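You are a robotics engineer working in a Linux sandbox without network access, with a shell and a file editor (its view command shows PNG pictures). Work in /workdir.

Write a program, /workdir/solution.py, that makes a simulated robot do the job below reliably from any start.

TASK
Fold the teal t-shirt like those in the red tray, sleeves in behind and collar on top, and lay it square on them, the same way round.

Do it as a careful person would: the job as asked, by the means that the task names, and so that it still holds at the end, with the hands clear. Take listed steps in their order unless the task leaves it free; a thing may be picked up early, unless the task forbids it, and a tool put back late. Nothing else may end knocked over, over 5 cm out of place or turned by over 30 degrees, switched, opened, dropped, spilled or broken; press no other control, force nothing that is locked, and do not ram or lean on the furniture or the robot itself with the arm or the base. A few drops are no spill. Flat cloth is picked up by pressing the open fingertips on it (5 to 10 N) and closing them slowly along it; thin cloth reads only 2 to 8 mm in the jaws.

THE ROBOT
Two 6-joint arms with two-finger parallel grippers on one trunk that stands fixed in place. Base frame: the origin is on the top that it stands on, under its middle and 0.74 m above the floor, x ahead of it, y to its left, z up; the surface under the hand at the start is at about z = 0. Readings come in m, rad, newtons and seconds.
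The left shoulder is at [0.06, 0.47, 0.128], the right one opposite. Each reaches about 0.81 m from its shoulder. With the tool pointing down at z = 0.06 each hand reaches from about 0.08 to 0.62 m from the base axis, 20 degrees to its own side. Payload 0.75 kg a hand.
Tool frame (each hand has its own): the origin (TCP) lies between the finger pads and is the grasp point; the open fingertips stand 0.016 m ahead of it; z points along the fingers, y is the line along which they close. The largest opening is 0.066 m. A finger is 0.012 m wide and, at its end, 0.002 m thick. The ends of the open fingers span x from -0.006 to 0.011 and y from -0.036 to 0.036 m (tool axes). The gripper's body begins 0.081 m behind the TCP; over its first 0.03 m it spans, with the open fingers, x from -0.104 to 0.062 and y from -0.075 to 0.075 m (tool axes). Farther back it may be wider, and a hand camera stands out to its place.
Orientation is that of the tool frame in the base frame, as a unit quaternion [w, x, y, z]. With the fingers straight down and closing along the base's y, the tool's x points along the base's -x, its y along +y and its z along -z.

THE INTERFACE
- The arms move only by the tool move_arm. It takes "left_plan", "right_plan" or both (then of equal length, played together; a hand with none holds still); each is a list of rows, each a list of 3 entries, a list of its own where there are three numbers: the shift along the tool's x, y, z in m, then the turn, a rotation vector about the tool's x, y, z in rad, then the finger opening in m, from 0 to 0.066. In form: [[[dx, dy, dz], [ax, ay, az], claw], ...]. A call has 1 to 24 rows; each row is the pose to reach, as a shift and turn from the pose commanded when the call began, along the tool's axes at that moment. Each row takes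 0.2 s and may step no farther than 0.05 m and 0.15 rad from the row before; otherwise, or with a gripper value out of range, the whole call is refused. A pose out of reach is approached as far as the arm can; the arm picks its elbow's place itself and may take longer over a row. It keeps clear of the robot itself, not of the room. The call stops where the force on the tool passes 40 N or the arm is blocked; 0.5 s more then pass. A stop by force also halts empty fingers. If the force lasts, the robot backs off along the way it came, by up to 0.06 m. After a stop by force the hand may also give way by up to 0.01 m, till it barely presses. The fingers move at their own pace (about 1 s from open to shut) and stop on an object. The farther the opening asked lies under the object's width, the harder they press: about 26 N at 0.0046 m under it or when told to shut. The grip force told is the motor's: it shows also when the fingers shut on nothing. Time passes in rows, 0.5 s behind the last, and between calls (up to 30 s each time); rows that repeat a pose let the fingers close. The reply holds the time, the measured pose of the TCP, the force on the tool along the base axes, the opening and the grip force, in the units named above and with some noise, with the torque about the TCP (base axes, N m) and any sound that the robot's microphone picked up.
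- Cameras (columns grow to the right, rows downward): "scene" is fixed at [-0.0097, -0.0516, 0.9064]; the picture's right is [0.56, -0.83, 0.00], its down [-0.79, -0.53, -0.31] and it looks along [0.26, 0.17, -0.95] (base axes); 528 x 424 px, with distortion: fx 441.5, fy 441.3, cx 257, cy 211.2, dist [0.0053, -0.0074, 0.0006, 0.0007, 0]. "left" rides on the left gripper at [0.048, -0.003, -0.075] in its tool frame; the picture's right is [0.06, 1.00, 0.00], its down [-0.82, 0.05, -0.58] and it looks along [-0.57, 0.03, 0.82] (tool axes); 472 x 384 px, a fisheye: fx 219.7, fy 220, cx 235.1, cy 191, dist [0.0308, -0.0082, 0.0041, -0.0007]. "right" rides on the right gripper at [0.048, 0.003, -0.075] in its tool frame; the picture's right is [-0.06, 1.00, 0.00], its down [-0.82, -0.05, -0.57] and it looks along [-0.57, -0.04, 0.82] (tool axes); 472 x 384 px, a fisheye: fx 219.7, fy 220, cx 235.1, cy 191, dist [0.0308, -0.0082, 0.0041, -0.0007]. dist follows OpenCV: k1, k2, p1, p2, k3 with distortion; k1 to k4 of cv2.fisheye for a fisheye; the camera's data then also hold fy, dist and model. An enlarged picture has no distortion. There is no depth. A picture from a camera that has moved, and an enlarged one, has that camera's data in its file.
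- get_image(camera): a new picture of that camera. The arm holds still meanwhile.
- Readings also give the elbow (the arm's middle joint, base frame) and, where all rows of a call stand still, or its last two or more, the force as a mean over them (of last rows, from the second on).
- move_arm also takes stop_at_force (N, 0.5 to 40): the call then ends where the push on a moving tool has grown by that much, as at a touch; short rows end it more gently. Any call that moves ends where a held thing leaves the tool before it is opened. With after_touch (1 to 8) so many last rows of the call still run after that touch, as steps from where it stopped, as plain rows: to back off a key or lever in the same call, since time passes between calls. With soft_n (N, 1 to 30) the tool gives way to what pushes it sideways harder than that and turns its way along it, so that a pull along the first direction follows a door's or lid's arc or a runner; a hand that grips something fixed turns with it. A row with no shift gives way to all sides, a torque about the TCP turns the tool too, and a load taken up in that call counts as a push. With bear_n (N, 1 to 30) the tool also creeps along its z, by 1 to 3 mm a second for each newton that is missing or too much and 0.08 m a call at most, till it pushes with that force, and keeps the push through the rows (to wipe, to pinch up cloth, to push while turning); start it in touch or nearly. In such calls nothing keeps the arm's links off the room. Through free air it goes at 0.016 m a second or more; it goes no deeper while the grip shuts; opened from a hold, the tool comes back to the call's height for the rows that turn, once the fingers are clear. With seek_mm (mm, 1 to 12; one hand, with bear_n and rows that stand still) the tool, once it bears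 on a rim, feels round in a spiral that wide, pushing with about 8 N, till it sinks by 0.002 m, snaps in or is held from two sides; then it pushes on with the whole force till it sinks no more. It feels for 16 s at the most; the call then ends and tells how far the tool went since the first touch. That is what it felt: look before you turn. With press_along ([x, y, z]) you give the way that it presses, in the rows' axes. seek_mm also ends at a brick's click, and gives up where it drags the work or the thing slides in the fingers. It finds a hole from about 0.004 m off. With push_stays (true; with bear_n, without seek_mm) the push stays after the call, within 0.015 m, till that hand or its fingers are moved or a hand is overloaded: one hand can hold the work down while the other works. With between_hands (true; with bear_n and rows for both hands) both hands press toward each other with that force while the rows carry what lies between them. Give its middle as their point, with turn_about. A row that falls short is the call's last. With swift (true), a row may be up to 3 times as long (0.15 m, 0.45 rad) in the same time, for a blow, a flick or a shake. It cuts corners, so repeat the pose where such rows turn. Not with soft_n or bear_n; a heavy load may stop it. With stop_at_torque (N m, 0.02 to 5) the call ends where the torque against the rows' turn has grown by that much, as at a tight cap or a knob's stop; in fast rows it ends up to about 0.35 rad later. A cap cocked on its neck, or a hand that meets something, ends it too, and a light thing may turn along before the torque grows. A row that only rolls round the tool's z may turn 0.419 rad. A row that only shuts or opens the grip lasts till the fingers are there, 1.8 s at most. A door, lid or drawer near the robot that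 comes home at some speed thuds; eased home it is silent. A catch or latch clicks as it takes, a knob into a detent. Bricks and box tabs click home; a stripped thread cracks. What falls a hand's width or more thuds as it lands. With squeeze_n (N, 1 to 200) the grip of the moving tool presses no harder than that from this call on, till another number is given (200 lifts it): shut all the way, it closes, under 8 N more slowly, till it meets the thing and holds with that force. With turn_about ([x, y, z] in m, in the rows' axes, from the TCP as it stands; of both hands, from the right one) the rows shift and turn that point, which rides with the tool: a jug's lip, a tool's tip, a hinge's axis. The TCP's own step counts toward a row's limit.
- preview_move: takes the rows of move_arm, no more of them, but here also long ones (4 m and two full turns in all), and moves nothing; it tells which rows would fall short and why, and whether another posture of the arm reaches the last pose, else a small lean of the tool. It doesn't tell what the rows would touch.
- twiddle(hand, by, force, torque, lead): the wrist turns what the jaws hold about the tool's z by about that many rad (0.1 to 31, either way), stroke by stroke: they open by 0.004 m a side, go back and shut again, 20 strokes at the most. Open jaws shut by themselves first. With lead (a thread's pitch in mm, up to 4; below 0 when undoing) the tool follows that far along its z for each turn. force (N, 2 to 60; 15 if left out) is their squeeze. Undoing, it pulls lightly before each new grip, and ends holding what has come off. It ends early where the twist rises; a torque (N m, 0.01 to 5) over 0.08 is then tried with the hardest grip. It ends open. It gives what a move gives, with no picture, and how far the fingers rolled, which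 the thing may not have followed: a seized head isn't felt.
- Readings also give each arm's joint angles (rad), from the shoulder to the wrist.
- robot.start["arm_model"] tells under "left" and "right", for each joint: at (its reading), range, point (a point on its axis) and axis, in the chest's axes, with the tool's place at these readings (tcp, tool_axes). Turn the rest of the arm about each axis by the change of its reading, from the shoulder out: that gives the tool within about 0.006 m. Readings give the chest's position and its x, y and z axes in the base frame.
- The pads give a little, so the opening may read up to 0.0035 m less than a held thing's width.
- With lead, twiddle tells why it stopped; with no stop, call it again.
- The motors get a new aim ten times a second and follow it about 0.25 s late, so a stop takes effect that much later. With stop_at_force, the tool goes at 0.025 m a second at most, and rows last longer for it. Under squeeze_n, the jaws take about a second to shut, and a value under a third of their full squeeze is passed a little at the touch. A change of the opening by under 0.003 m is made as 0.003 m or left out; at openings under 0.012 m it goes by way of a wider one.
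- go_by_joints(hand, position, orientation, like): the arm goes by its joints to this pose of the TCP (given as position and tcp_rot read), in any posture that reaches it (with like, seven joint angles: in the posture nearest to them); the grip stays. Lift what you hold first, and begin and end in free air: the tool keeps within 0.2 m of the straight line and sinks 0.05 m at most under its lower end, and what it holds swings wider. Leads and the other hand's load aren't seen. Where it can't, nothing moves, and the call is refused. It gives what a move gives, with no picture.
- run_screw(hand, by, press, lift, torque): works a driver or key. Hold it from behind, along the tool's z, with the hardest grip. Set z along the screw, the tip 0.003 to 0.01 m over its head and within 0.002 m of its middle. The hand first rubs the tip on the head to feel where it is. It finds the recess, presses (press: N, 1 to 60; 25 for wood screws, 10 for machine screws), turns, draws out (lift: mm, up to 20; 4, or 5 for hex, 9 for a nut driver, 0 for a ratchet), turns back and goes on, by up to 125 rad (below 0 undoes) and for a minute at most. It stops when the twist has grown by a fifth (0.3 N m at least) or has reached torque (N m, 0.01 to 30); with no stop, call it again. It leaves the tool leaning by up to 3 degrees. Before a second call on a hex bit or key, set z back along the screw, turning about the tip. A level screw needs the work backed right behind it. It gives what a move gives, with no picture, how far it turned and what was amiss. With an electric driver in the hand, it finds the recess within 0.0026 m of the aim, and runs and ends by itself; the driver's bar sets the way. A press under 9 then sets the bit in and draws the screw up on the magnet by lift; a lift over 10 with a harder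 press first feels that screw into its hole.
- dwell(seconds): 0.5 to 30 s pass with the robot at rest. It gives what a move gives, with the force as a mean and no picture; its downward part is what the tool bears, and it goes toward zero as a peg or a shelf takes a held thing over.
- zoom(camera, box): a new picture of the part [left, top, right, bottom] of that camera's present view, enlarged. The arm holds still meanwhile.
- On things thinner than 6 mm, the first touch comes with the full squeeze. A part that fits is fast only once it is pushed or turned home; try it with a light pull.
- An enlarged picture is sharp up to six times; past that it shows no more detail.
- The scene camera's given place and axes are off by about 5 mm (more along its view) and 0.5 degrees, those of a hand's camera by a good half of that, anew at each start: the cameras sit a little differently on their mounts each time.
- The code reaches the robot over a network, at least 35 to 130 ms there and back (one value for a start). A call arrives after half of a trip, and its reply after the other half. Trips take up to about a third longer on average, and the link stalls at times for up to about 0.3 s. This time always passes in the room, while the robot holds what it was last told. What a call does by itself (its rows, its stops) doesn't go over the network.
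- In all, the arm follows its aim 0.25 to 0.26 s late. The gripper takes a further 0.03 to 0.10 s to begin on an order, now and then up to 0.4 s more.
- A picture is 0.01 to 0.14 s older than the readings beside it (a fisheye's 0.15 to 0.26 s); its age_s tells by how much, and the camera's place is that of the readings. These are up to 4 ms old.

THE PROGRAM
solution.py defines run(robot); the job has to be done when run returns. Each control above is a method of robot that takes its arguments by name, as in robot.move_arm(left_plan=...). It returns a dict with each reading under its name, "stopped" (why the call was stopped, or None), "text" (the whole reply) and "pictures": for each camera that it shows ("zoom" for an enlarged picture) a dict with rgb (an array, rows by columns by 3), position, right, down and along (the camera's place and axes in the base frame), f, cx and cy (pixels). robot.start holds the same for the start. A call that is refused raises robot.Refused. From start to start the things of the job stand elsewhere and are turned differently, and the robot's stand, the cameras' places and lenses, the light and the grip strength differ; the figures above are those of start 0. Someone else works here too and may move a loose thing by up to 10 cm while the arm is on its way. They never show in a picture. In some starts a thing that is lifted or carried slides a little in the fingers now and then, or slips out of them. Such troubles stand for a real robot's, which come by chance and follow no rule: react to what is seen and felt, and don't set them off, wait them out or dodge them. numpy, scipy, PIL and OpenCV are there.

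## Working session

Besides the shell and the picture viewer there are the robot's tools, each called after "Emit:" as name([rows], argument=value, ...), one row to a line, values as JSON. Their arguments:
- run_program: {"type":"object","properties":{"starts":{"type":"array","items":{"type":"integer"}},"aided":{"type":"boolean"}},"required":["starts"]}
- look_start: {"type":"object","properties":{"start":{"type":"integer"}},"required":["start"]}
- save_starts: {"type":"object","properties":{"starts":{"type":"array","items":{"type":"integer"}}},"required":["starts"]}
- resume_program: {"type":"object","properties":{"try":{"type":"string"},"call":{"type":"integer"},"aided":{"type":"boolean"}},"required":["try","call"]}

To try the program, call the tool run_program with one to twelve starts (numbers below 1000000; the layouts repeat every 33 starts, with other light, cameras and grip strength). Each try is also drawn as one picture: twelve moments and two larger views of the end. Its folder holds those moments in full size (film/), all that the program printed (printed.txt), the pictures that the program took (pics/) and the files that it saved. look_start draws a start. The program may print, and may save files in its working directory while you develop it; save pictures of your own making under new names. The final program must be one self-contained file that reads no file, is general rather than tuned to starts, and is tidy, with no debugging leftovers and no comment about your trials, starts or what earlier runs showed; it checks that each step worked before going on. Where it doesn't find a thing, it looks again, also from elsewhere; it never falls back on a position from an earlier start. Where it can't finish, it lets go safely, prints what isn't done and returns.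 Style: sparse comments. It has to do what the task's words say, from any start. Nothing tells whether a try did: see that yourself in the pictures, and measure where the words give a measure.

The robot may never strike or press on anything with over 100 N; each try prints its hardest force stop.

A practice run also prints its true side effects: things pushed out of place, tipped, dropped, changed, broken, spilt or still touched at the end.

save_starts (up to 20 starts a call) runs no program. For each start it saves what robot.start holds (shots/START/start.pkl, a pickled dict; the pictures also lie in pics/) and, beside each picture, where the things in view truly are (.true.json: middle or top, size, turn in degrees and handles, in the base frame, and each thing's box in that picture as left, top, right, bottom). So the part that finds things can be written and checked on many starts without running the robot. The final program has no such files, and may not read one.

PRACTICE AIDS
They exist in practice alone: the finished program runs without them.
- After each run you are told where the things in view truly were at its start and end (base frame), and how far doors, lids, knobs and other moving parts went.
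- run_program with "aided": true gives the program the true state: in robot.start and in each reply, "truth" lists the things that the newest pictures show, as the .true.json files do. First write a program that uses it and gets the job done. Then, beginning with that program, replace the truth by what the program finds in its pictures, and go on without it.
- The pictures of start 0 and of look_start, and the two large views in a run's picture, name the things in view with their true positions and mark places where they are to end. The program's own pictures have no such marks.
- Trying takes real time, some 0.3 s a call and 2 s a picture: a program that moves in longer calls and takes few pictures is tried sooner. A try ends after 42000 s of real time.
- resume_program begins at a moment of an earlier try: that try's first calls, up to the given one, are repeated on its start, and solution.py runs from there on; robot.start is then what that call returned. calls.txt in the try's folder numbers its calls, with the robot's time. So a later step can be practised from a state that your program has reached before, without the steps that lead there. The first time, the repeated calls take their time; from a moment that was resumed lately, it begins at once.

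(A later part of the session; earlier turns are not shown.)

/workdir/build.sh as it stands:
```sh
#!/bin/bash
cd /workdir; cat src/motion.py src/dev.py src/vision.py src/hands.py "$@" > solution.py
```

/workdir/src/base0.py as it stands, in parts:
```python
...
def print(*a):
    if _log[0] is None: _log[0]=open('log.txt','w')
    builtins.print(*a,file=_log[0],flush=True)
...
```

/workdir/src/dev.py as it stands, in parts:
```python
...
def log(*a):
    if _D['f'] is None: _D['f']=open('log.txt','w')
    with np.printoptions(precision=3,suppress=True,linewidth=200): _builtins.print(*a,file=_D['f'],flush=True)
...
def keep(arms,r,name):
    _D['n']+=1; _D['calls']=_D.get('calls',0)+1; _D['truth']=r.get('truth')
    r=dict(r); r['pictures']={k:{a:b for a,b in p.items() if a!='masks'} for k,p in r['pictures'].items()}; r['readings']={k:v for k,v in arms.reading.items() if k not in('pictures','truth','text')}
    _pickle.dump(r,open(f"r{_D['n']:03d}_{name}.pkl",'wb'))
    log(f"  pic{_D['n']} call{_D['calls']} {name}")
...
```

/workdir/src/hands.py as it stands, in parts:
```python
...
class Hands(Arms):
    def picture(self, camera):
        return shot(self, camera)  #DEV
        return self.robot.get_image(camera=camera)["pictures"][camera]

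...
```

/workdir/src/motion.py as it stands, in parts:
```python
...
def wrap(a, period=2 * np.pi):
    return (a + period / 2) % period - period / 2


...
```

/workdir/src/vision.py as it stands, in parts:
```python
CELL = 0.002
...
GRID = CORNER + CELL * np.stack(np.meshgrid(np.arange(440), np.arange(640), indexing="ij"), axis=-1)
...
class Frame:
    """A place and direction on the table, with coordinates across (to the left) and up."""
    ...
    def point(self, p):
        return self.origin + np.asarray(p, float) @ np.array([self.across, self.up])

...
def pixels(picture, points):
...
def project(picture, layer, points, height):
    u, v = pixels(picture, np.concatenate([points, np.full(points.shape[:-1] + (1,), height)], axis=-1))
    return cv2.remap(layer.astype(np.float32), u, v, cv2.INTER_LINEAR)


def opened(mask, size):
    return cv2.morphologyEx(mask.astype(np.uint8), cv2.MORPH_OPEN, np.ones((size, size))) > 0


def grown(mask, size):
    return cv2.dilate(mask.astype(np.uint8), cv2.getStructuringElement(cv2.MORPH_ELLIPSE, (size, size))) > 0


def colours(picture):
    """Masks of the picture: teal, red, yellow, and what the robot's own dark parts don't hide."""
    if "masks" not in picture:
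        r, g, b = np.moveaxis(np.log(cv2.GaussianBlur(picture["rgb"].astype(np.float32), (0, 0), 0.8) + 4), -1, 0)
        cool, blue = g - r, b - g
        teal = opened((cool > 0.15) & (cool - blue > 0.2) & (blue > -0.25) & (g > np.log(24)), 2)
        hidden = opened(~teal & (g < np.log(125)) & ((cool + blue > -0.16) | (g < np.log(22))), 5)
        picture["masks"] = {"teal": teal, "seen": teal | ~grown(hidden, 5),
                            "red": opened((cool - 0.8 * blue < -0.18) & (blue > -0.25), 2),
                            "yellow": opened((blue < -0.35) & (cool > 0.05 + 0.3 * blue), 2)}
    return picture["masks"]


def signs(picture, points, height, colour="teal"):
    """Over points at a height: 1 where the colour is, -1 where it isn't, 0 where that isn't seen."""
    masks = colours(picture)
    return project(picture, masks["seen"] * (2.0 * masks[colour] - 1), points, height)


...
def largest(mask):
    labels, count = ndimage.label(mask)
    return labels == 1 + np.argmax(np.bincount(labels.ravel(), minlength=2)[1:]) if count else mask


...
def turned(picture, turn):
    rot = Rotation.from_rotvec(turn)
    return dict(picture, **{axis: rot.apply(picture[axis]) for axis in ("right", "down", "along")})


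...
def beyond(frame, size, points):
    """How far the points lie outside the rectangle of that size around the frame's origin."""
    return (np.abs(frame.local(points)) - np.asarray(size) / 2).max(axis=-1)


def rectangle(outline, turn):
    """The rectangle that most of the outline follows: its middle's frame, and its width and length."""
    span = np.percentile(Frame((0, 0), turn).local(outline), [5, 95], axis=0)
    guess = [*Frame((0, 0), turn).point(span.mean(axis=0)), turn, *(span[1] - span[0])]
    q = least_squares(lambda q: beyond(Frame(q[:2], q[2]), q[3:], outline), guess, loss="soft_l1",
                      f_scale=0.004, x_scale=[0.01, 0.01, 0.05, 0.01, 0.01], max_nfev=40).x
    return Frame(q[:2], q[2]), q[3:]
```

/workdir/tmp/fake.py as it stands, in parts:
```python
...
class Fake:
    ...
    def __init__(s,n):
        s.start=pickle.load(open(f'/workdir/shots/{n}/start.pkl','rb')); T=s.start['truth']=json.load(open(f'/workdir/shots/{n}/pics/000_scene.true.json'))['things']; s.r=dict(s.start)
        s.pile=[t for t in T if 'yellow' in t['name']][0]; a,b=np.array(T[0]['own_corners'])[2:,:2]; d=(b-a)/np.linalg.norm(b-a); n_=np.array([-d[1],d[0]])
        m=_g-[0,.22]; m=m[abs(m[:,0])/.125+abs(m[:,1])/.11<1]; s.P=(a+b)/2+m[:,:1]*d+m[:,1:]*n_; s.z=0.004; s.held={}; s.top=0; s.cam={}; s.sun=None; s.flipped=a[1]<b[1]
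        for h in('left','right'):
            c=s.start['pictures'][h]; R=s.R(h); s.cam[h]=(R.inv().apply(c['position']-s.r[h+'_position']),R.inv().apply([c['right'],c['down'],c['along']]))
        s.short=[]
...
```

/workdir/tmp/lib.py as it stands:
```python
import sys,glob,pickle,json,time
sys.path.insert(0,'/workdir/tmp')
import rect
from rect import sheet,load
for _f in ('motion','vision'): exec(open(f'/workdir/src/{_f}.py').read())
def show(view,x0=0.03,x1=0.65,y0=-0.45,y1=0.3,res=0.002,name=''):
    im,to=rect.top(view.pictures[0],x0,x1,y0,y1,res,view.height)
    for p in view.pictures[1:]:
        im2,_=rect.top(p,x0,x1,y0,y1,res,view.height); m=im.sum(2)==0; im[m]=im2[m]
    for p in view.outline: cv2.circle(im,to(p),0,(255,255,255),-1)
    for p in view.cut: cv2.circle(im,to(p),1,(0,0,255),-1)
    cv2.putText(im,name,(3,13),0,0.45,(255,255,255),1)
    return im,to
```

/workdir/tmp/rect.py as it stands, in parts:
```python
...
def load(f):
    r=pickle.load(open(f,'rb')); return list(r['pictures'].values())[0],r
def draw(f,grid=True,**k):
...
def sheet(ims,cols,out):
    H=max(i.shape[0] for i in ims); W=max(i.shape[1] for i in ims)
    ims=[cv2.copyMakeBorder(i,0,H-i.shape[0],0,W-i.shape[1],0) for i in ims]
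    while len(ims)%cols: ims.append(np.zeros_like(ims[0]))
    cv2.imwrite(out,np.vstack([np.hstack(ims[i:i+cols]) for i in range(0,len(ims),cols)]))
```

View /workdir/tmp/v.png

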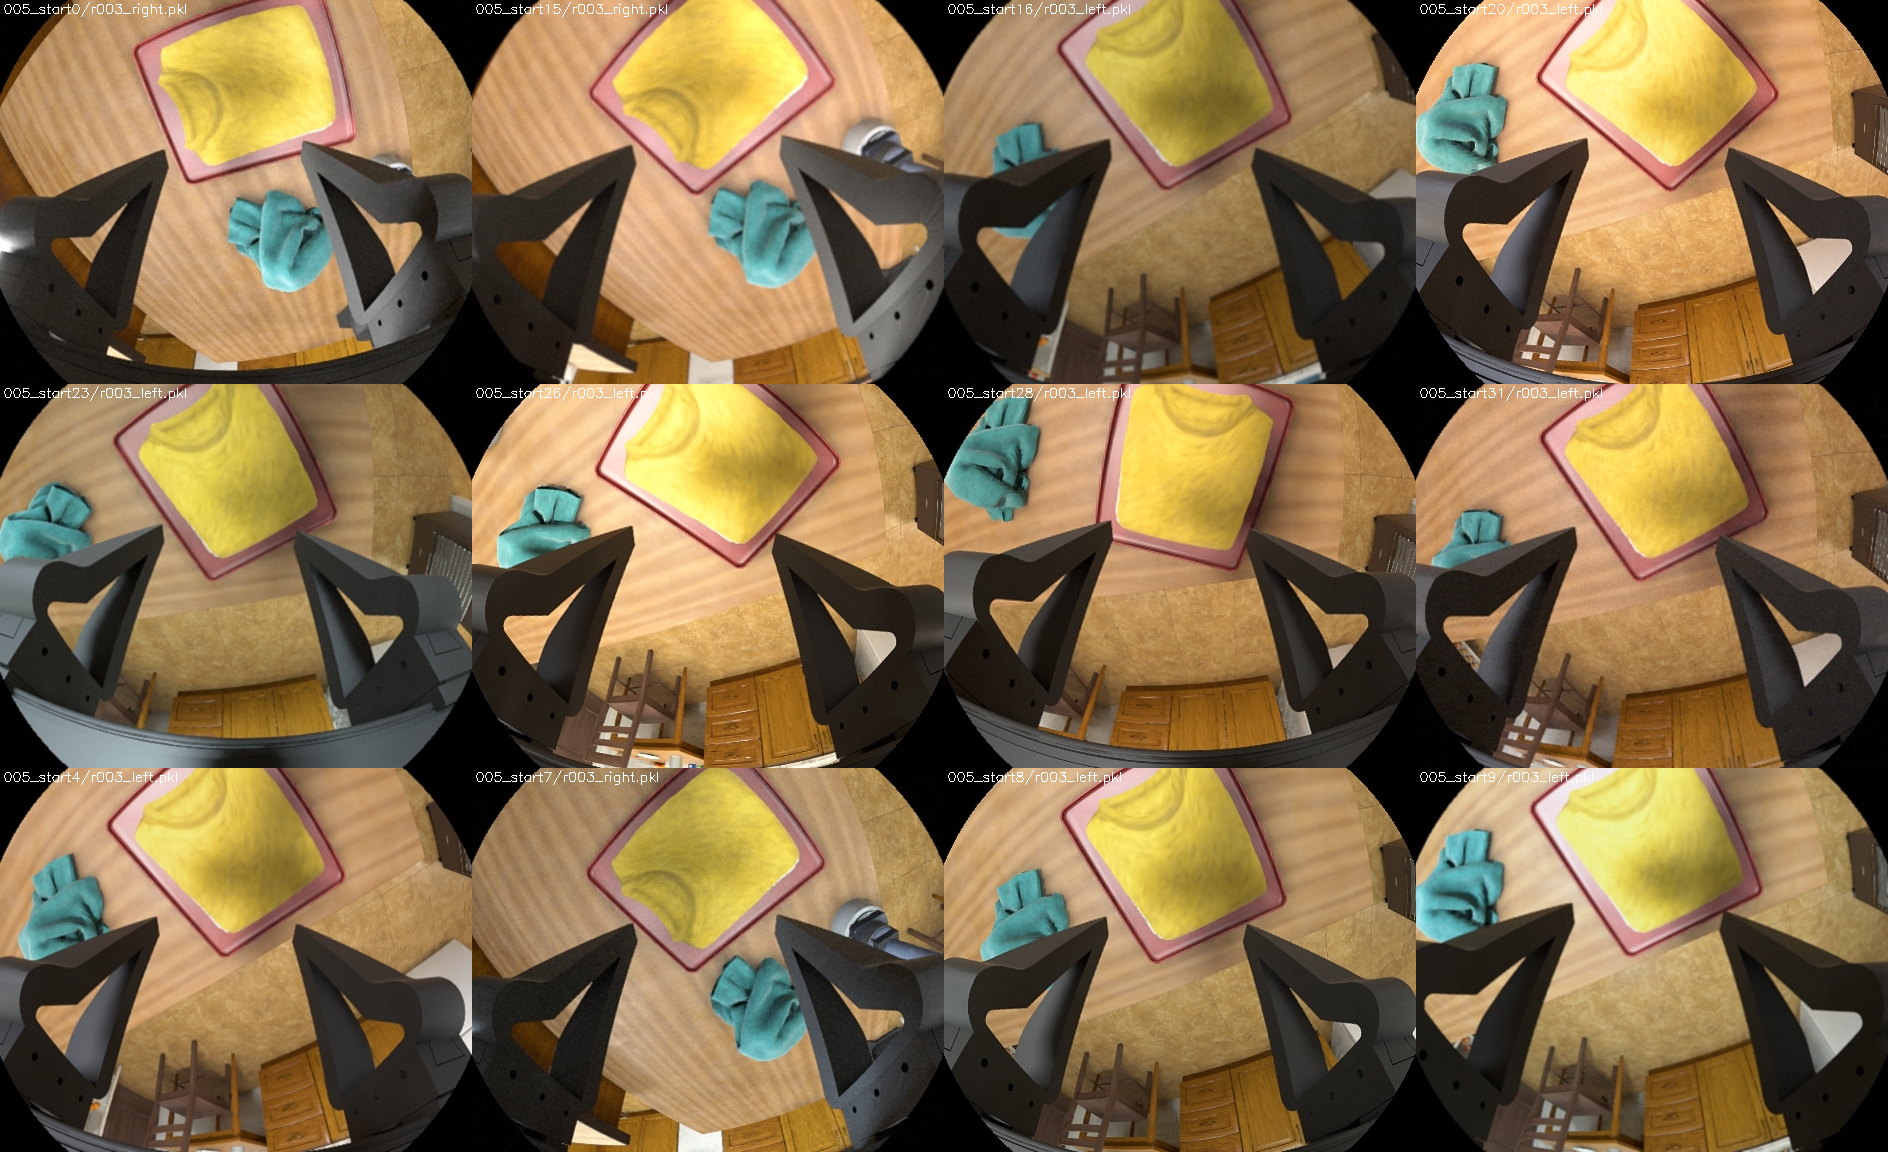

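```bash
cd /workdir && cat > src/tray.py <<'E'


TRAY, RIM = np.array([0.245, 0.29]), 0.012
PILE, PILE_TOP = np.array([0.189, 0.229]), 0.046


def rim_points(picture):
    """The tray's outer edge, where the picture shows it against the table."""
    red = signs(picture, GRID, RIM, "red")
    shape = largest(grown(red > 0.05, 9)) & (red > 0.05)
    if shape.sum() < 300:
        return np.zeros((0, 2))
    hull = cv2.convexHull(np.argwhere(shape)[:, ::-1].astype(np.int32))
    inside = cv2.fillConvexPoly(np.zeros(shape.shape, np.uint8), hull, 1) > 0
    clear = ~inside & (red < -0.5) & (signs(picture, GRID, RIM, "yellow") < 0)
    return GRID[shape & grown(~inside, 3) & grown(clear, 5)]


def levelled(picture, points, tilt):
    rays = Rotation.from_rotvec([*tilt, 0]).apply(np.c_[points, np.full(len(points), RIM)] - picture["position"])
    return picture["position"][:2] + rays[:, :2] * ((RIM - picture["position"][2]) / rays[:, 2:])


def fit_tray(picture):
    """The tray's frame and the picture with its tilt put right, or None if too little of the rim shows."""
    points = rim_points(picture)
    if len(points) < 150:
        return None

    def misses(q):
        return np.r_[beyond(Frame(q[:2], q[2]), TRAY, levelled(picture, points, q[3:])), 0.03 * q[3:]]

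    middle, _, turn = cv2.minAreaRect(points.astype(np.float32))
    q = min((least_squares(misses, [*middle, np.radians(turn + quarter), 0, 0], loss="soft_l1", f_scale=0.002,
                           x_scale=[0.01, 0.01, 0.05, 0.03, 0.03], max_nfev=40) for quarter in (0, 90)),
            key=lambda found: found.cost).x
    frame = Frame(q[:2], q[2])
    local = frame.local(levelled(picture, points[np.abs(misses(q)[:-2]) < 0.004], q[3:]))
    sides = [np.sum(side * local[:, i] > TRAY[i] / 2 - 0.004) for i in (0, 1) for side in (1, -1)]
    log('  tray', q[:2], np.degrees(q[2:]), len(points), len(local), sides)  #DEV
    if len(local) < 0.7 * len(points) or min(sides) < 12:
        return None
    return frame, turned(picture, [*q[3:], 0])
E
rm -f tmp/v.png; cat > tmp/t1.py <<'E'
exec(open('/workdir/tmp/lib.py').read()); log=lambda *a:print('   ',*a); exec(open('/workdir/src/tray.py').read())
np.set_printoptions(precision=3,suppress=True,linewidth=200)
ims=[]
for f in sorted(glob.glob('/workdir/runs/005_start*/r003*.pkl')):
    c,r=load(f); n=int(f.split('start')[1].split('/')[0])%33
    T=json.load(open(f'/workdir/shots/{n}/pics/000_scene.true.json'))['things']; t=[t for t in T if 'tray' in t['name']]; y=[t for t in T if 'yellow' in t['name']]
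    t0=time.time(); o=fit_tray(c)
    if o is None: print(n,'none'); continue
    fr,pc=o
    if t: print(n,'err',1000*(fr.origin-t[0]['centre'][:2]),round(np.degrees(wrap(fr.turn-np.radians(t[0]['yaw']+90),np.pi)),1),'pile-tray',1000*(np.array(y[0]['centre'])-t[0]['centre'])[:2],y[0]['yaw']-t[0]['yaw'],round(time.time()-t0,2))
    fr=Frame(fr.origin,np.radians(t[0]['yaw']+90)+wrap(fr.turn-np.radians(t[0]['yaw']+90),np.pi))
    g=np.stack(np.meshgrid(np.arange(.14,-.14,-.001),np.arange(.16,-.16,-.001)),-1)
    im=np.stack([project(pc,pc['rgb'][...,i],fr.point(g),0.044) for i in(2,1,0)],-1).astype(np.uint8)
    cv2.rectangle(im,(140-94,160-114),(140+94,160+114),(255,0,0),1); ims.append(im)
sheet(ims,6,'/workdir/tmp/v.png')
E
python3 tmp/t1.py
```

```text
0 none
15 none
16 none
20 none
23 none
26 none
28 none
31 none
      tray [0.398 0.218] [ 3.255  0.802 -2.284] 151 150 [np.int64(24), np.int64(58), np.int64(46), np.int64(23)]
4 err [ 5.358 -0.186] 0.3 pile-tray [-3.  3.] 1.0 0.13
7 none
      tray [0.418 0.299] [ 6.469 -0.497 -0.017] 162 159 [np.int64(44), np.int64(52), np.int64(49), np.int64(14)]
8 err [ 5.497 -8.197] 4.5 pile-tray [-3.  3.] 1.0 0.12
9 none
```

```bash
cd /workdir && rm -f tmp/v.png; cat > tmp/t2.py <<'E'
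exec(open('/workdir/tmp/lib.py').read()); log=lambda *a:print('   ',*a); exec(open('/workdir/src/tray.py').read())
ims=[]
for f in sorted(glob.glob('/workdir/runs/005_start*/r003*.pkl')):
    c,r=load(f); m=colours(c); im=c['rgb'][:,:,::-1].copy()//2
    im[m['red']]=(0,0,255); im[m['yellow']]=(0,255,255); im[m['teal']]=(255,255,0); im[~m['seen']]=(90,0,90)
    P=rim_points(c); u,v=pixels(c,np.c_[P,np.full(len(P),RIM)]); im[v.astype(int),u.astype(int)]=255
    ims.append(im[:260])
sheet(ims,4,'/workdir/tmp/v.png')
E
python3 tmp/t2.py
```

```text
(no output)
```

View /workdir/tmp/v.png

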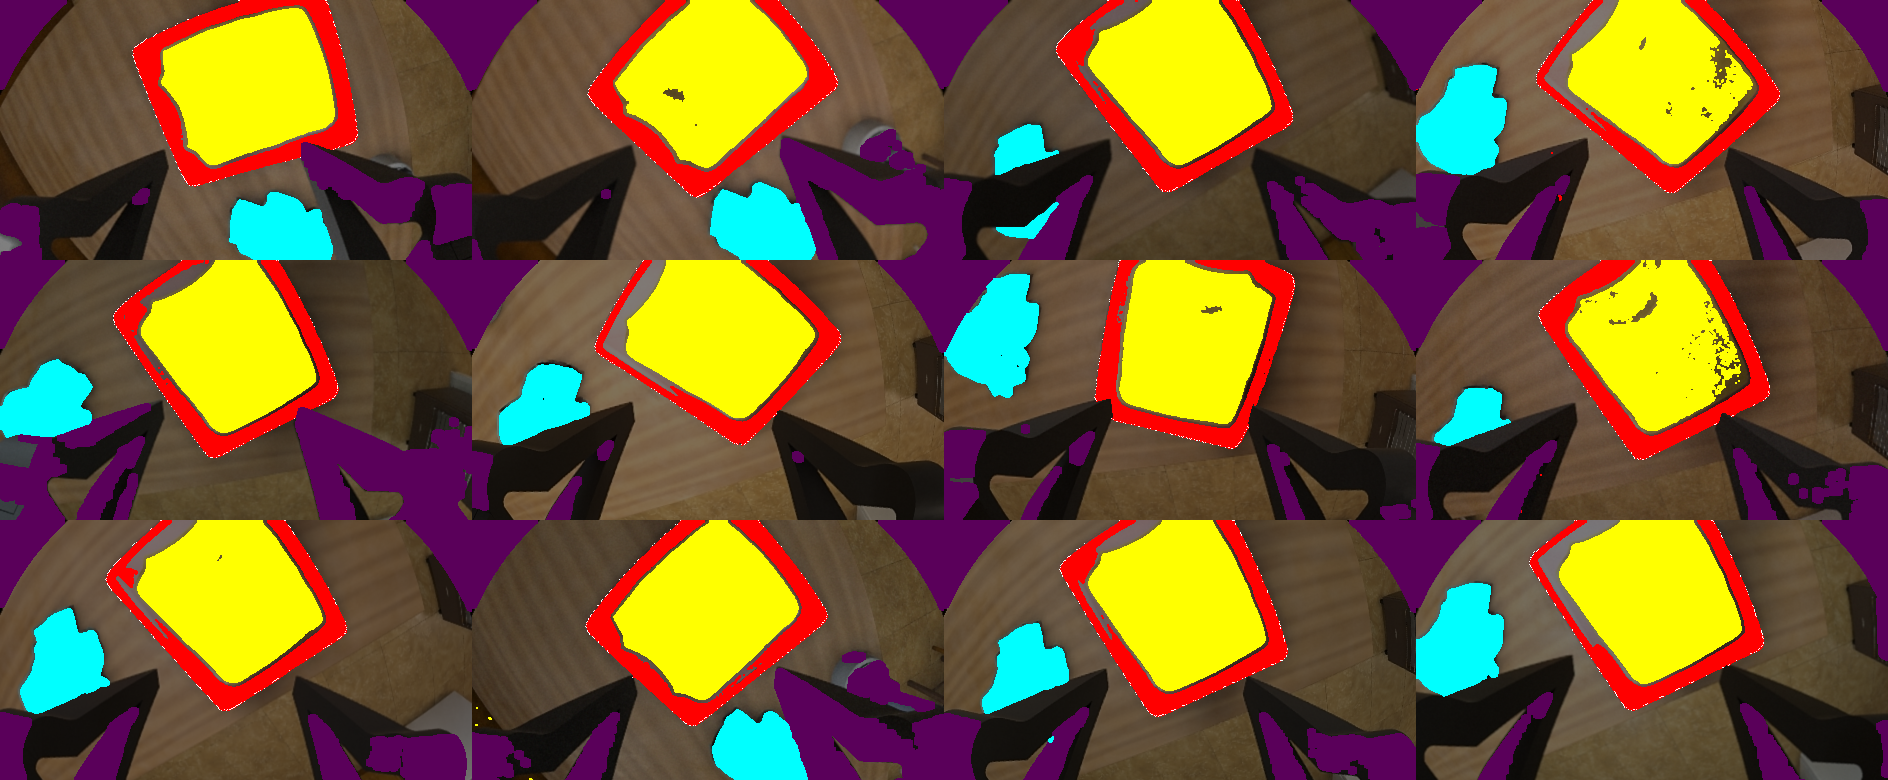

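```bash
cd /workdir && cat > tmp/t3.py <<'E'
exec(open('/workdir/tmp/lib.py').read())
np.set_printoptions(precision=2,suppress=True,linewidth=200)
rows=[]
for n in range(33):
    s=pickle.load(open(f'/workdir/shots/{n}/start.pkl','rb'))
    for h in('left','right'):
        c=s['pictures'][h]; L=np.log(cv2.GaussianBlur(c['rgb'].astype(np.float32),(0,0),.8)+4)
        F=np.r_[L[175:200,95:120].reshape(-1,3),L[165:180,335:350].reshape(-1,3)]
        rows.append([n,*np.exp(np.percentile(F[:,1],[10,50,90])),*np.percentile(F[:,2]-F[:,0],[10,50,90]),np.exp(np.median(L[:130,100:370,1])),np.median((L[...,2]-L[...,0])[:130,100:370])])
print(np.array(rows)[::3])
ims=[]
for f in sorted(glob.glob('/workdir/runs/011_start*/r0*_left.pkl'))[::4][:12]:
    c,r=load(f); m=colours(c); im=c['rgb'][:,:,::-1].copy(); im[~m['seen']]=im[~m['seen']]//2+np.array([90,0,90],np.uint8); cv2.putText(im,str(r['readings']['left_grip_width']),(3,13),0,0.45,(255,255,255),1); ims.append(im)
sheet(ims,4,'/workdir/tmp/v.png')
E
rm -f tmp/v.png; python3 tmp/t3.py
```

```text
[[  0.    35.95  39.76  79.05  -0.46  -0.39  -0.12 194.3   -0.43]
 [  1.    59.17  85.37  90.82  -0.32  -0.18  -0.14 196.45  -0.39]
 [  3.    44.24  46.23  71.73  -0.19  -0.16  -0.12 161.02  -0.34]
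 [  4.    30.32  43.92  60.97  -0.57  -0.31  -0.26 159.87  -0.44]
 [  6.    30.24  31.8   40.67  -0.53  -0.49  -0.38 143.25  -0.49]
 [  7.    30.15  47.09  58.62  -0.52  -0.39  -0.06 133.41  -0.38]
 [  9.    14.84  35.34  50.89  -0.52  -0.4   -0.35 152.95  -0.31]
 [ 10.    45.03  62.11  92.79  -0.35  -0.15  -0.14 148.98  -0.49]
 [ 12.    32.4   35.03  62.19  -0.58  -0.42  -0.32 141.05  -0.36]
 [ 13.    32.57  47.95  62.05  -0.42  -0.15  -0.13 135.87  -0.4 ]
 [ 15.    29.6   31.04  54.68  -0.37  -0.35  -0.14 146.19  -0.44]
 [ 16.    35.31  37.34  57.87  -0.35  -0.27  -0.17 152.83  -0.4 ]
 [ 18.    37.09  42.85  80.92  -0.65  -0.41  -0.18 155.34  -0.45]
 [ 19.    28.58  59.92  83.82  -0.6   -0.3   -0.2  145.63  -0.5 ]
 [ 21.    31.69  40.43  54.52  -0.49  -0.37  -0.34 142.01  -0.5 ]
 [ 22.    34.32  40.85  57.84  -0.44  -0.25  -0.2  174.25  -0.33]
 [ 24.    35.88  57.16 201.81  -0.83  -0.33  -0.14 138.51  -0.48]
 [ 25.    46.73  67.57 125.42  -0.39  -0.25  -0.21 198.53  -0.28]
 [ 27.    44.08  57.7   91.32  -0.31  -0.22  -0.07 191.25  -0.39]
 [ 28.    58.64  66.8  151.16  -0.62  -0.17  -0.05 146.49  -0.42]
 [ 30.    27.43  36.94  44.6   -0.55  -0.44  -0.27 107.67  -0.47]
 [ 31.    35.98  47.37  75.87  -0.39  -0.14  -0.1  152.03  -0.5 ]]
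```

View /workdir/tmp/v.png

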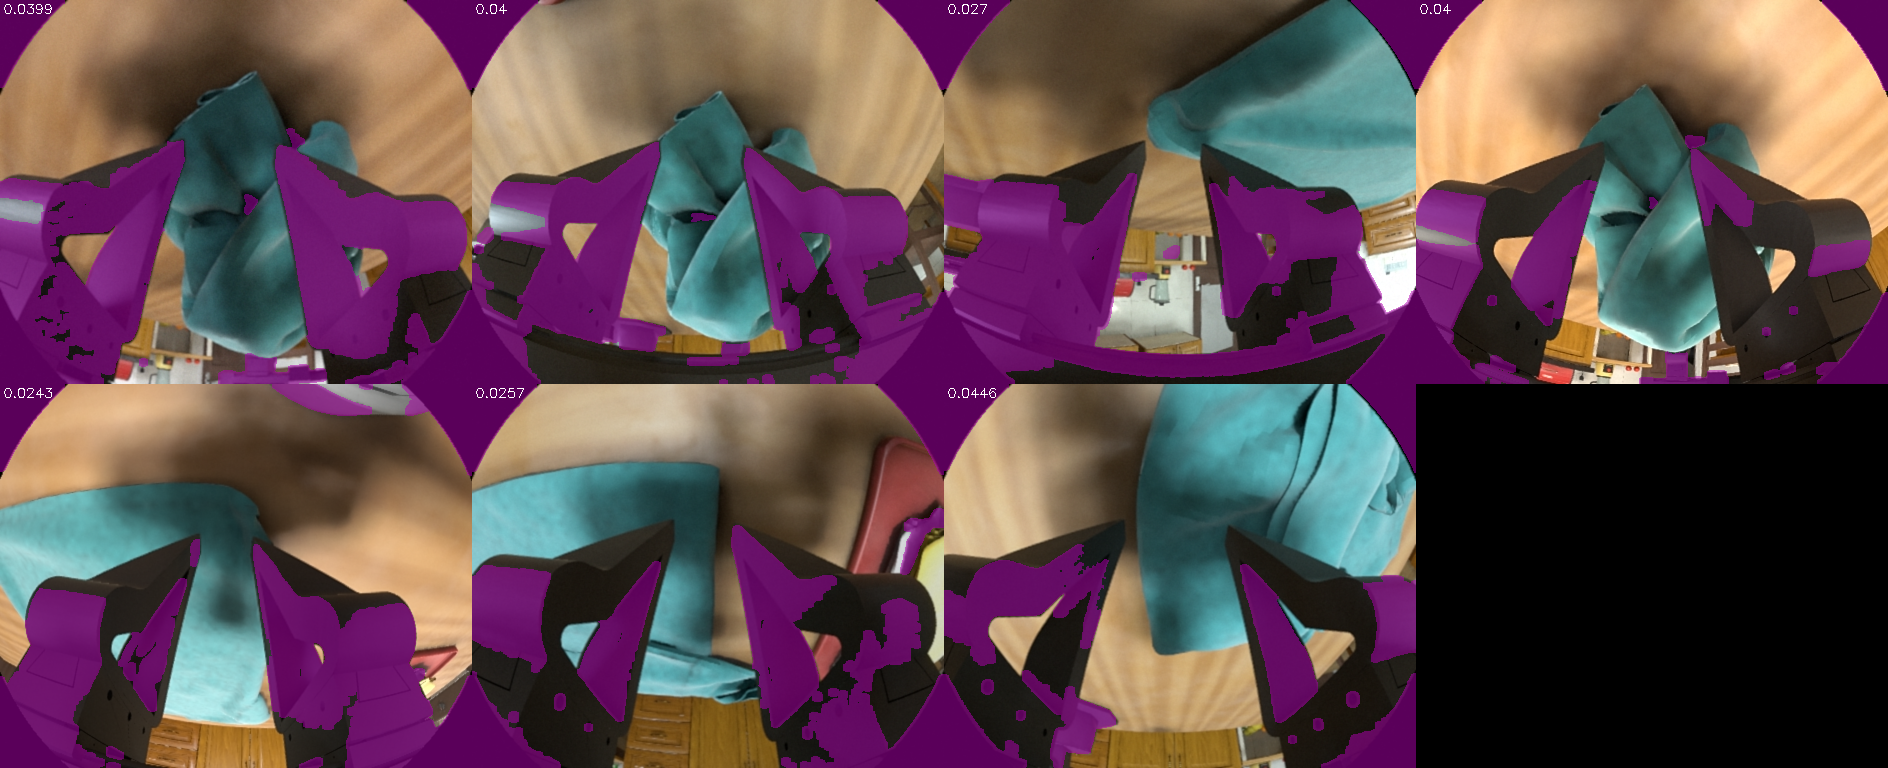

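```bash
cd /workdir && python3 - <<'E'
s=open('src/vision.py').read()
s=s.replace('''def colours(picture):
''','''def fingers(picture):
    """Where the fingers lie in a hand's picture."""
    rows, columns = np.indices(picture["rgb"].shape[:2])
    if "opening" not in picture:
        return rows < 0
    outward = np.abs(columns - picture["cx"]) - 1170 * picture["opening"]
    return (rows > picture["cy"] - 60 + 0.2 * outward) & (outward > 0.12 * (rows - picture["cy"]) - 6)


def colours(picture):
''')
s=s.replace('''"seen": teal | ~grown(hidden, 5),''','''"seen": (teal | ~grown(hidden, 5)) & ~fingers(picture),''')
open('src/vision.py','w').write(s)
s=open('src/tray.py').read()
a=s.index('    hull = cv2.convexHull'); b=s.index('def levelled')
s=s[:a]+'''    hull = cv2.convexHull(np.argwhere(shape)[:, ::-1].astype(np.int32))
    inside = cv2.fillConvexPoly(np.zeros(shape.shape, np.uint8), hull, 1) > 0
    clear = ~shape & grown(~inside, 5) & (red < -0.05) & (signs(picture, GRID, RIM, "yellow") < 0)
    return GRID[shape & grown(clear, 3) & ~grown(opened(np.abs(red) < 0.05, 2), 7)]


'''+s[b:]
s=s.replace("beyond(Frame(q[:2], q[2]), TRAY, levelled","beyond(Frame(q[:2], q[2]), TRAY - CELL, levelled")
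open('src/tray.py','w').write(s)
s=open('tmp/rect.py').read()
s=s.replace("r=pickle.load(open(f,'rb')); return list(r['pictures'].values())[0],r","""r=pickle.load(open(f,'rb')); k,c=list(r['pictures'].items())[0]
    if k in('left','right'): c.setdefault('opening',r.get('readings',{}).get(k+'_grip_width',0.066))
    return c,r""")
open('tmp/rect.py','w').write(s)
E
rm -f tmp/v.png; python3 tmp/t3.py >/dev/null; cp tmp/v.png tmp/v2.png; python3 tmp/t1.py
```

```text
      tray [ 0.186 -0.234] [172.096  -2.839  -6.492] 342 342 [np.int64(71), np.int64(84), np.int64(98), np.int64(88)]
0 err [26.478 -0.201] 0.1 pile-tray [ 2. -4.] 1.0 0.14
      tray [ 0.176 -0.225] [13.071 -1.063  0.337] 355 347 [np.int64(122), np.int64(75), np.int64(92), np.int64(62)]
15 err [-5.999 -8.372] 2.1 pile-tray [ 3. -3.] 1.0 0.15
      tray [0.385 0.207] [177.164   1.188  -0.229] 352 279 [np.int64(128), np.int64(55), np.int64(13), np.int64(85)]
16 err [-9.205  8.353] 0.2 pile-tray [-2.  3.] 2.0 0.14
      tray [0.413 0.301] [24.953 -0.63   1.064] 224 220 [np.int64(0), np.int64(117), np.int64(42), np.int64(59)]
20 none
      tray [0.334 0.345] [19.876 -5.471  1.187] 232 222 [np.int64(0), np.int64(106), np.int64(67), np.int64(41)]
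23 none
      tray [0.31  0.321] [27.893 -3.406 -1.102] 319 316 [np.int64(65), np.int64(112), np.int64(78), np.int64(59)]
26 err [-1.769 -6.912] -0.1 pile-tray [-4.  2.] 1.0 0.15
      tray [0.442 0.374] [153.866  -1.639  -1.576] 180 179 [np.int64(82), np.int64(11), np.int64(0), np.int64(85)]
28 none
      tray [0.413 0.33 ] [12.585 -0.789  1.725] 244 244 [np.int64(0), np.int64(123), np.int64(67), np.int64(51)]
31 none
      tray [0.394 0.221] [ 3.418  1.256 -1.613] 358 357 [np.int64(87), np.int64(125), np.int64(91), np.int64(55)]
4 err [1.001 2.599] 0.4 pile-tray [-3.  3.] 1.0 0.15
      tray [ 0.192 -0.2  ] [12.581 -0.096  0.965] 240 240 [np.int64(108), np.int64(0), np.int64(52), np.int64(77)]
7 none
      tray [0.416 0.301] [ 6.518 -0.041  0.473] 244 243 [np.int64(0), np.int64(118), np.int64(76), np.int64(46)]
8 none
      tray [0.348 0.314] [4.832 0.817 0.269] 342 306 [np.int64(72), np.int64(126), np.int64(82), np.int64(29)]
9 err [-10.302   3.525] 1.8 pile-tray [-3.  3.] 1.0 0.19
```

View /workdir/tmp/v.png

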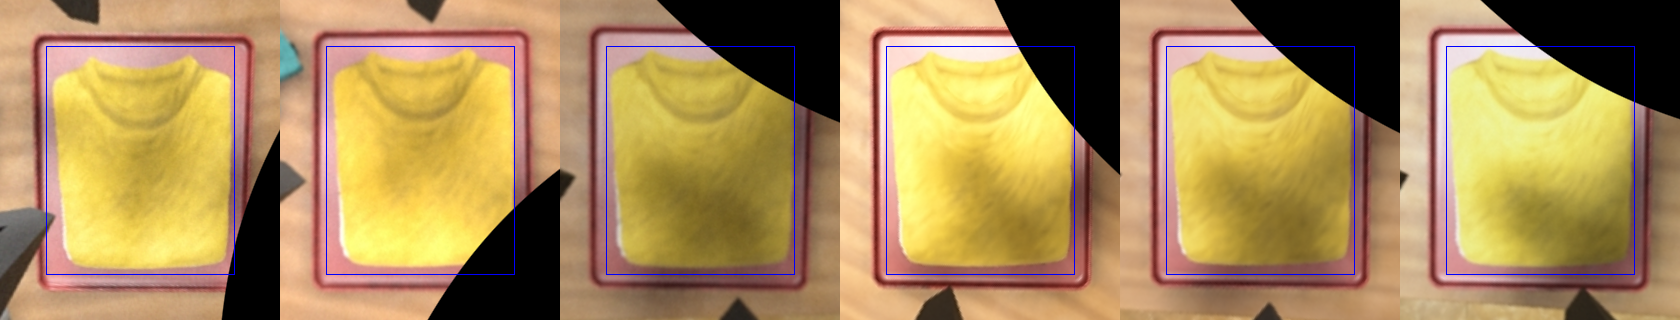

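```bash
cd /workdir && cat > tmp/t4.py <<'E'
exec(open('/workdir/tmp/lib.py').read()); log=lambda *a:None; exec(open('/workdir/src/tray.py').read())
np.set_printoptions(precision=1,suppress=True,linewidth=200)
for f in sorted(glob.glob('/workdir/runs/005_start*/r003*.pkl')):
    c,r=load(f); n=int(f.split('start')[1].split('/')[0])%33
    t=[t for t in r['truth'] if 'tray' in t['name']][0]; F=Frame(t['centre'][:2],np.radians(t['yaw']+90)); P=rim_points(c)
    def lev(t,dz):
        pos=c['position']+[0,0,dz]; rays=Rotation.from_rotvec([*t,0]).apply(np.c_[P,np.full(len(P),RIM)]-c['position']); return pos[:2]+rays[:,:2]*((RIM-pos[2])/rays[:,2:])
    out=[]
    for wt,wz in((10,100),(10,0.1),(0.03,0.1),(0.1,0.1),(0.2,0.3)):
        m=lambda q:np.r_[beyond(Frame(q[:2],q[2]),TRAY-CELL,lev(q[3:5],q[5])),wt*q[3:5],wz*q[5]]
        o=least_squares(m,[*F.origin,F.turn,0,0,0],loss='soft_l1',f_scale=.002,x_scale=[.01,.01,.05,.03,.03,.01]); q=o.x
        out.append(np.r_[1000*(q[:2]-F.origin),np.degrees(q[2]-F.turn)])
        if wt==0.03: ex=np.r_[np.degrees(q[3:5]),1000*q[5],1000*np.median(abs(o.fun))]
    print(n,round(c['position'][2],2),*out,'|',ex)
E
python3 tmp/t4.py
```

```text
0 0.33 [-16.9  18.2  -0.2] [-17.   18.5  -0.1] [ 0.4  3.2 -0. ] [-0.4  3.7 -0. ] [-1.5  4.4 -0. ] | [-2.4 -2.6  4.3  0.6]
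15 0.32 [-3.7 -1.8  2.1] [-4.1 -2.5  2.3] [ 1.3 -5.7  2.4] [ 1.  -5.5  2.4] [ 0.  -4.9  2.4] | [-0.5 -0.8 -4.7  0.5]
16 0.33 [-10.7   0.8   0.3] [-12.1   1.9  -0.1] [ 5.6  6.3 -0.5] [ 5.   6.  -0.5] [ 4.2  5.4 -0.5] | [ 0.6 -2.6 -7.3  0.6]
20 0.33 [ 2.8  8.6 -0.4] [ 2.8  8.9 -0.4] [ 5.  -0.2 -0.4] [ 3.6  1.7 -0.4] [ 2.9  4.4 -0.4] | [-1.5 -0.4 -2.   0.5]
23 0.33 [  1.  -10.5  -0.3] [  3.8 -13.5  -0.5] [  6.6 -10.5  -0.7] [  5.7 -11.5  -0.6] [  4.7 -13.   -0.5] | [ 0.4 -0.4  9.   0.6]
26 0.33 [-8.  15.2 -0.2] [-8.  15.5 -0.3] [ 7.6 -8.2 -0.2] [ 7.2 -7.6 -0.2] [ 6.6 -6.7 -0.2] | [-3.7 -2.6 -3.1  0.5]
28 0.33 [ 5.7 12.3 -2.1] [ 6.5 11.1 -2. ] [31.5  5.7 -2.8] [ 9.5  1.6 -1.8] [ 7.9  3.1 -1.8] | [-1.4 -4.1 -6.2  0.5]
31 0.33 [14.5  4.6 -0.1] [14.4  4.9 -0. ] [ -0.7 -13.1   1. ] [ 3.5 -8.7  0.7] [ 9.4 -3.   0.3] | [-2.9  2.1 -2.8  0.5]
4 0.33 [-10.   -5.8   0.7] [-10.3  -5.4   0.7] [ 8.3 -1.4  0.3] [ 7.8 -1.7  0.3] [ 6.7 -2.7  0.3] | [ 0.5 -2.8 -3.1  0.5]
7 0.33 [12.9 16.1  0.9] [13.  16.   0.9] [ 4.  12.   0.4] [ 6.2 13.6  0.5] [ 8.9 15.1  0.7] | [-0.6  1.3  0.9  0.5]
8 0.33 [ 5.9 -5.4  4.4] [ 5.8 -5.4  4.4] [ 1.  -7.9  4.6] [ 2.8 -6.7  4.5] [ 4.4 -5.8  4.4] | [-0.4  0.7 -0.5  0.5]
9 0.33 [-8.4 -1.6  1.9] [-9.7 -0.9  1.6] [-2.5 -3.1  1.4] [-2.9 -2.9  1.4] [-3.6 -2.4  1.4] | [-0.4 -1.1 -6.   0.5]
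```

```bash
cd /workdir && cat > src/tray.py <<'E'


TRAY, RIM = np.array([0.245, 0.29]), 0.012
PILE, PILE_TOP = np.array([0.185, 0.218]), 0.046


def rim_points(picture):
    """The tray's outer edge, where the picture shows it against the table."""
    red = signs(picture, GRID, RIM, "red")
    shape = largest(grown(red > 0.05, 9)) & (red > 0.05)
    if shape.sum() < 100:
        return np.zeros((0, 2))
    hull = cv2.convexHull(np.argwhere(shape)[:, ::-1].astype(np.int32))
    inside = cv2.fillConvexPoly(np.zeros(shape.shape, np.uint8), hull, 1) > 0
    cloth = (signs(picture, GRID, RIM, "yellow") > 0) | (signs(picture, GRID, RIM) > 0)
    clear = ~shape & grown(~inside, 5) & (red < -0.05) & ~grown(cloth, 7)
    return GRID[shape & grown(clear, 3) & ~grown(opened(np.abs(red) < 0.05, 2), 7)]


def adjusted(picture, error):
    """The picture with its camera's usual errors of turn and place applied so many times."""
    turn = (0.05 if "opening" in picture else 0.009) * error[:3]
    return dict(turned(picture, turn), position=picture["position"] + 0.005 * error[3:])


def fit_tray(pictures):
    """The tray's frame (either way round), the first picture put right, and the rim's share that it shows."""
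    rims = [rim_points(picture) for picture in pictures]
    if len(rims[0]) < 100:
        return None, pictures[0], 0.0
    axes = [np.array([picture[axis] for axis in ("right", "down", "along")]) for picture in pictures]
    rays = [(np.c_[rim, np.full(len(rim), RIM)] - picture["position"]) @ axis.T
            for rim, picture, axis in zip(rims, pictures, axes)]

    def gaps(q, i):
        camera = adjusted(pictures[i], q[3 + 6 * i:9 + 6 * i])
        ray = rays[i] @ np.array([camera[axis] for axis in ("right", "down", "along")])
        points = camera["position"][:2] + ray[:, :2] * (RIM - camera["position"][2]) / ray[:, 2:]
        return beyond(Frame(q[:2], q[2]), TRAY - CELL, points)

    def solve(q, reach):
        def misses(q):
            rim = [np.arctan(gaps(q, i) / reach) * min(reach, 0.01) / 0.003 for i in range(len(q) // 6)]
            return np.concatenate(rim + [q[3:]])
        return least_squares(misses, q, x_scale=np.r_[0.01, 0.01, 0.05, np.ones(len(q) - 3)], max_nfev=30)

    middle, _, turn = cv2.minAreaRect(rims[0].astype(np.float32))
    q = min((solve(np.r_[middle, np.radians(turn + quarter), np.zeros(6)], 0.01) for quarter in (0, 90)),
            key=lambda found: found.cost).x
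    q = solve(solve(np.r_[q, np.zeros(6 * len(pictures) - 6)], 0.015).x, 0.003).x
    share = np.sum(np.abs(gaps(q, 0)) < 0.003) * CELL / (1.8 * TRAY.sum())
    log('  tray', q[:2], np.degrees(q[2]).round(1), q[3:], [len(rim) for rim in rims], round(share, 2))  #DEV
    return Frame(q[:2], q[2]), adjusted(pictures[0], q[3:9]), share


def creases(picture, frame, height, reach=0.13):
    """Points in the frame, and how much darker each is than its surroundings."""
    steps = np.arange(-reach, reach, CELL)
    points = np.stack(np.meshgrid(steps, steps, indexing="ij"), axis=-1)
    light = project(picture, np.log(picture["rgb"].sum(axis=-1) + 12.0), frame.point(points), height)
    light = cv2.GaussianBlur(light, (0, 0), 0.8)
    return points, cv2.morphologyEx(light, cv2.MORPH_BLACKHAT, cv2.getStructuringElement(cv2.MORPH_ELLIPSE, (9, 9)))


def neckline(picture, frame, height):
    """How clearly a front neckline shows at the frame's upper end, and where its middle is across."""
    points, dark = creases(picture, frame, height)
    turns = np.linspace(-1.15, 1.15, 21)
    scores = {}
    for across in np.arange(-0.024, 0.025, 0.002):
        for up in np.arange(0.07, 0.115, 0.002):
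            arc = np.c_[across + 0.056 * np.sin(turns), up - 0.058 * np.cos(turns)]
            line = ndimage.map_coordinates(dark, ((arc - points[0, 0]) / CELL).T, order=1)
            scores[across, up] = np.mean(np.sort(line)[:15])
    best = max(scores, key=scores.get)
    return scores[best], best
E
cat > tmp/t1.py <<'E'
exec(open('/workdir/tmp/lib.py').read()); log=lambda *a:None; exec(open('/workdir/src/tray.py').read())
np.set_printoptions(precision=1,suppress=True,linewidth=200)
ims=[]
for f in sorted(glob.glob('/workdir/runs/005_start*/r003*.pkl')):
    c,r=load(f); n=int(f.split('start')[1].split('/')[0])%33; sc,_=load(f.split('r003')[0]+'r002_scene.pkl')
    t=[t for t in r['truth'] if 'tray' in t['name']][0]; out=[]
    for pics in([c],[c,sc]):
        t0=time.time(); fr,pc,share=fit_tray(pics); out.append(np.r_[1000*(fr.origin-t['centre'][:2]),np.degrees(wrap(fr.turn-np.radians(t['yaw']+90),np.pi))])
    fr=Frame(fr.origin,np.radians(t['yaw']+90)+wrap(fr.turn-np.radians(t['yaw']+90),np.pi))
    a,b=neckline(pc,fr,.044),neckline(pc,Frame(fr.origin,fr.turn+np.pi),.044)
    print(n,*out,len(rim_points(sc)),round(share,2),round(time.time()-t0,2),'neck',round(a[0],3),1000*np.array(a[1]),round(b[0],3))
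    P,d=creases(pc,fr,.044); im=cv2.cvtColor(cv2.resize(np.clip(d.T[::-1,::-1]*2000,0,255).astype(np.uint8),None,fx=2,fy=2),cv2.COLOR_GRAY2BGR)
    for t in np.linspace(-1.15,1.15,11): cv2.circle(im,(int(129-1000*(a[1][0]+.056*np.sin(t))),int(129-1000*(a[1][1]-.058*np.cos(t)))),1,(0,0,255),-1)
    ims.append(im)
sheet(ims,6,'/workdir/tmp/v.png')
E
rm -f tmp/v.png; python3 tmp/t1.py
```

```text
0 [-0.3  3.7 -0. ] [ 2.4  1.1 -0.1] 456 0.7 0.46 neck 0.079 [  0. 102.] 0.008
15 [ 1.1 -5.6  2.4] [ 0.2 -3.9  0.2] 473 0.72 0.5 neck 0.092 [  0. 102.] 0.008
16 [ 4.8  6.3 -0.5] [-2.3  3.1  0.2] 504 0.71 0.52 neck 0.072 [  2. 102.] 0.01
20 [ 2.9  1.9 -0.3] [-5.5 -2.7  0.6] 309 0.45 0.48 neck 0.054 [  2. 102.] 0.008
23 [  7.6 -12.8  -0.7] [-0.3 -7.  -0.3] 175 0.47 0.46 neck 0.08 [  2. 104.] 0.008
26 [ 6.7 -7.1 -0.2] [ 4.2 -7.9 -0.5] 450 0.65 0.35 neck 0.059 [  2. 104.] 0.007
28 [13.5  2.1 -2. ] [ 4.3 -6.  -0.4] 412 0.37 0.51 neck 0.083 [  4. 104.] 0.009
31 [ 1.9 -9.1  0.8] [ 5.5 -4.9  0.3] 300 0.5 0.47 neck 0.074 [  2. 104.] 0.01
4 [ 7.5 -1.3  0.3] [ 1.5 -0.5 -0.5] 508 0.73 0.42 neck 0.073 [  2. 104.] 0.008
7 [ 5.3 12.4  0.5] [8.6 5.6 0.5] 252 0.49 0.37 neck 0.088 [  0. 100.] 0.011
8 [ 3.6 -6.5  4.5] [ 2.9 -4.3 -0.3] 206 0.5 0.33 neck 0.086 [  2. 104.] 0.011
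9 [-2.9 -3.1  1.4] [ 1.5 -2.2  0. ] 155 0.71 0.33 neck 0.062 [  2. 104.] 0.007
```

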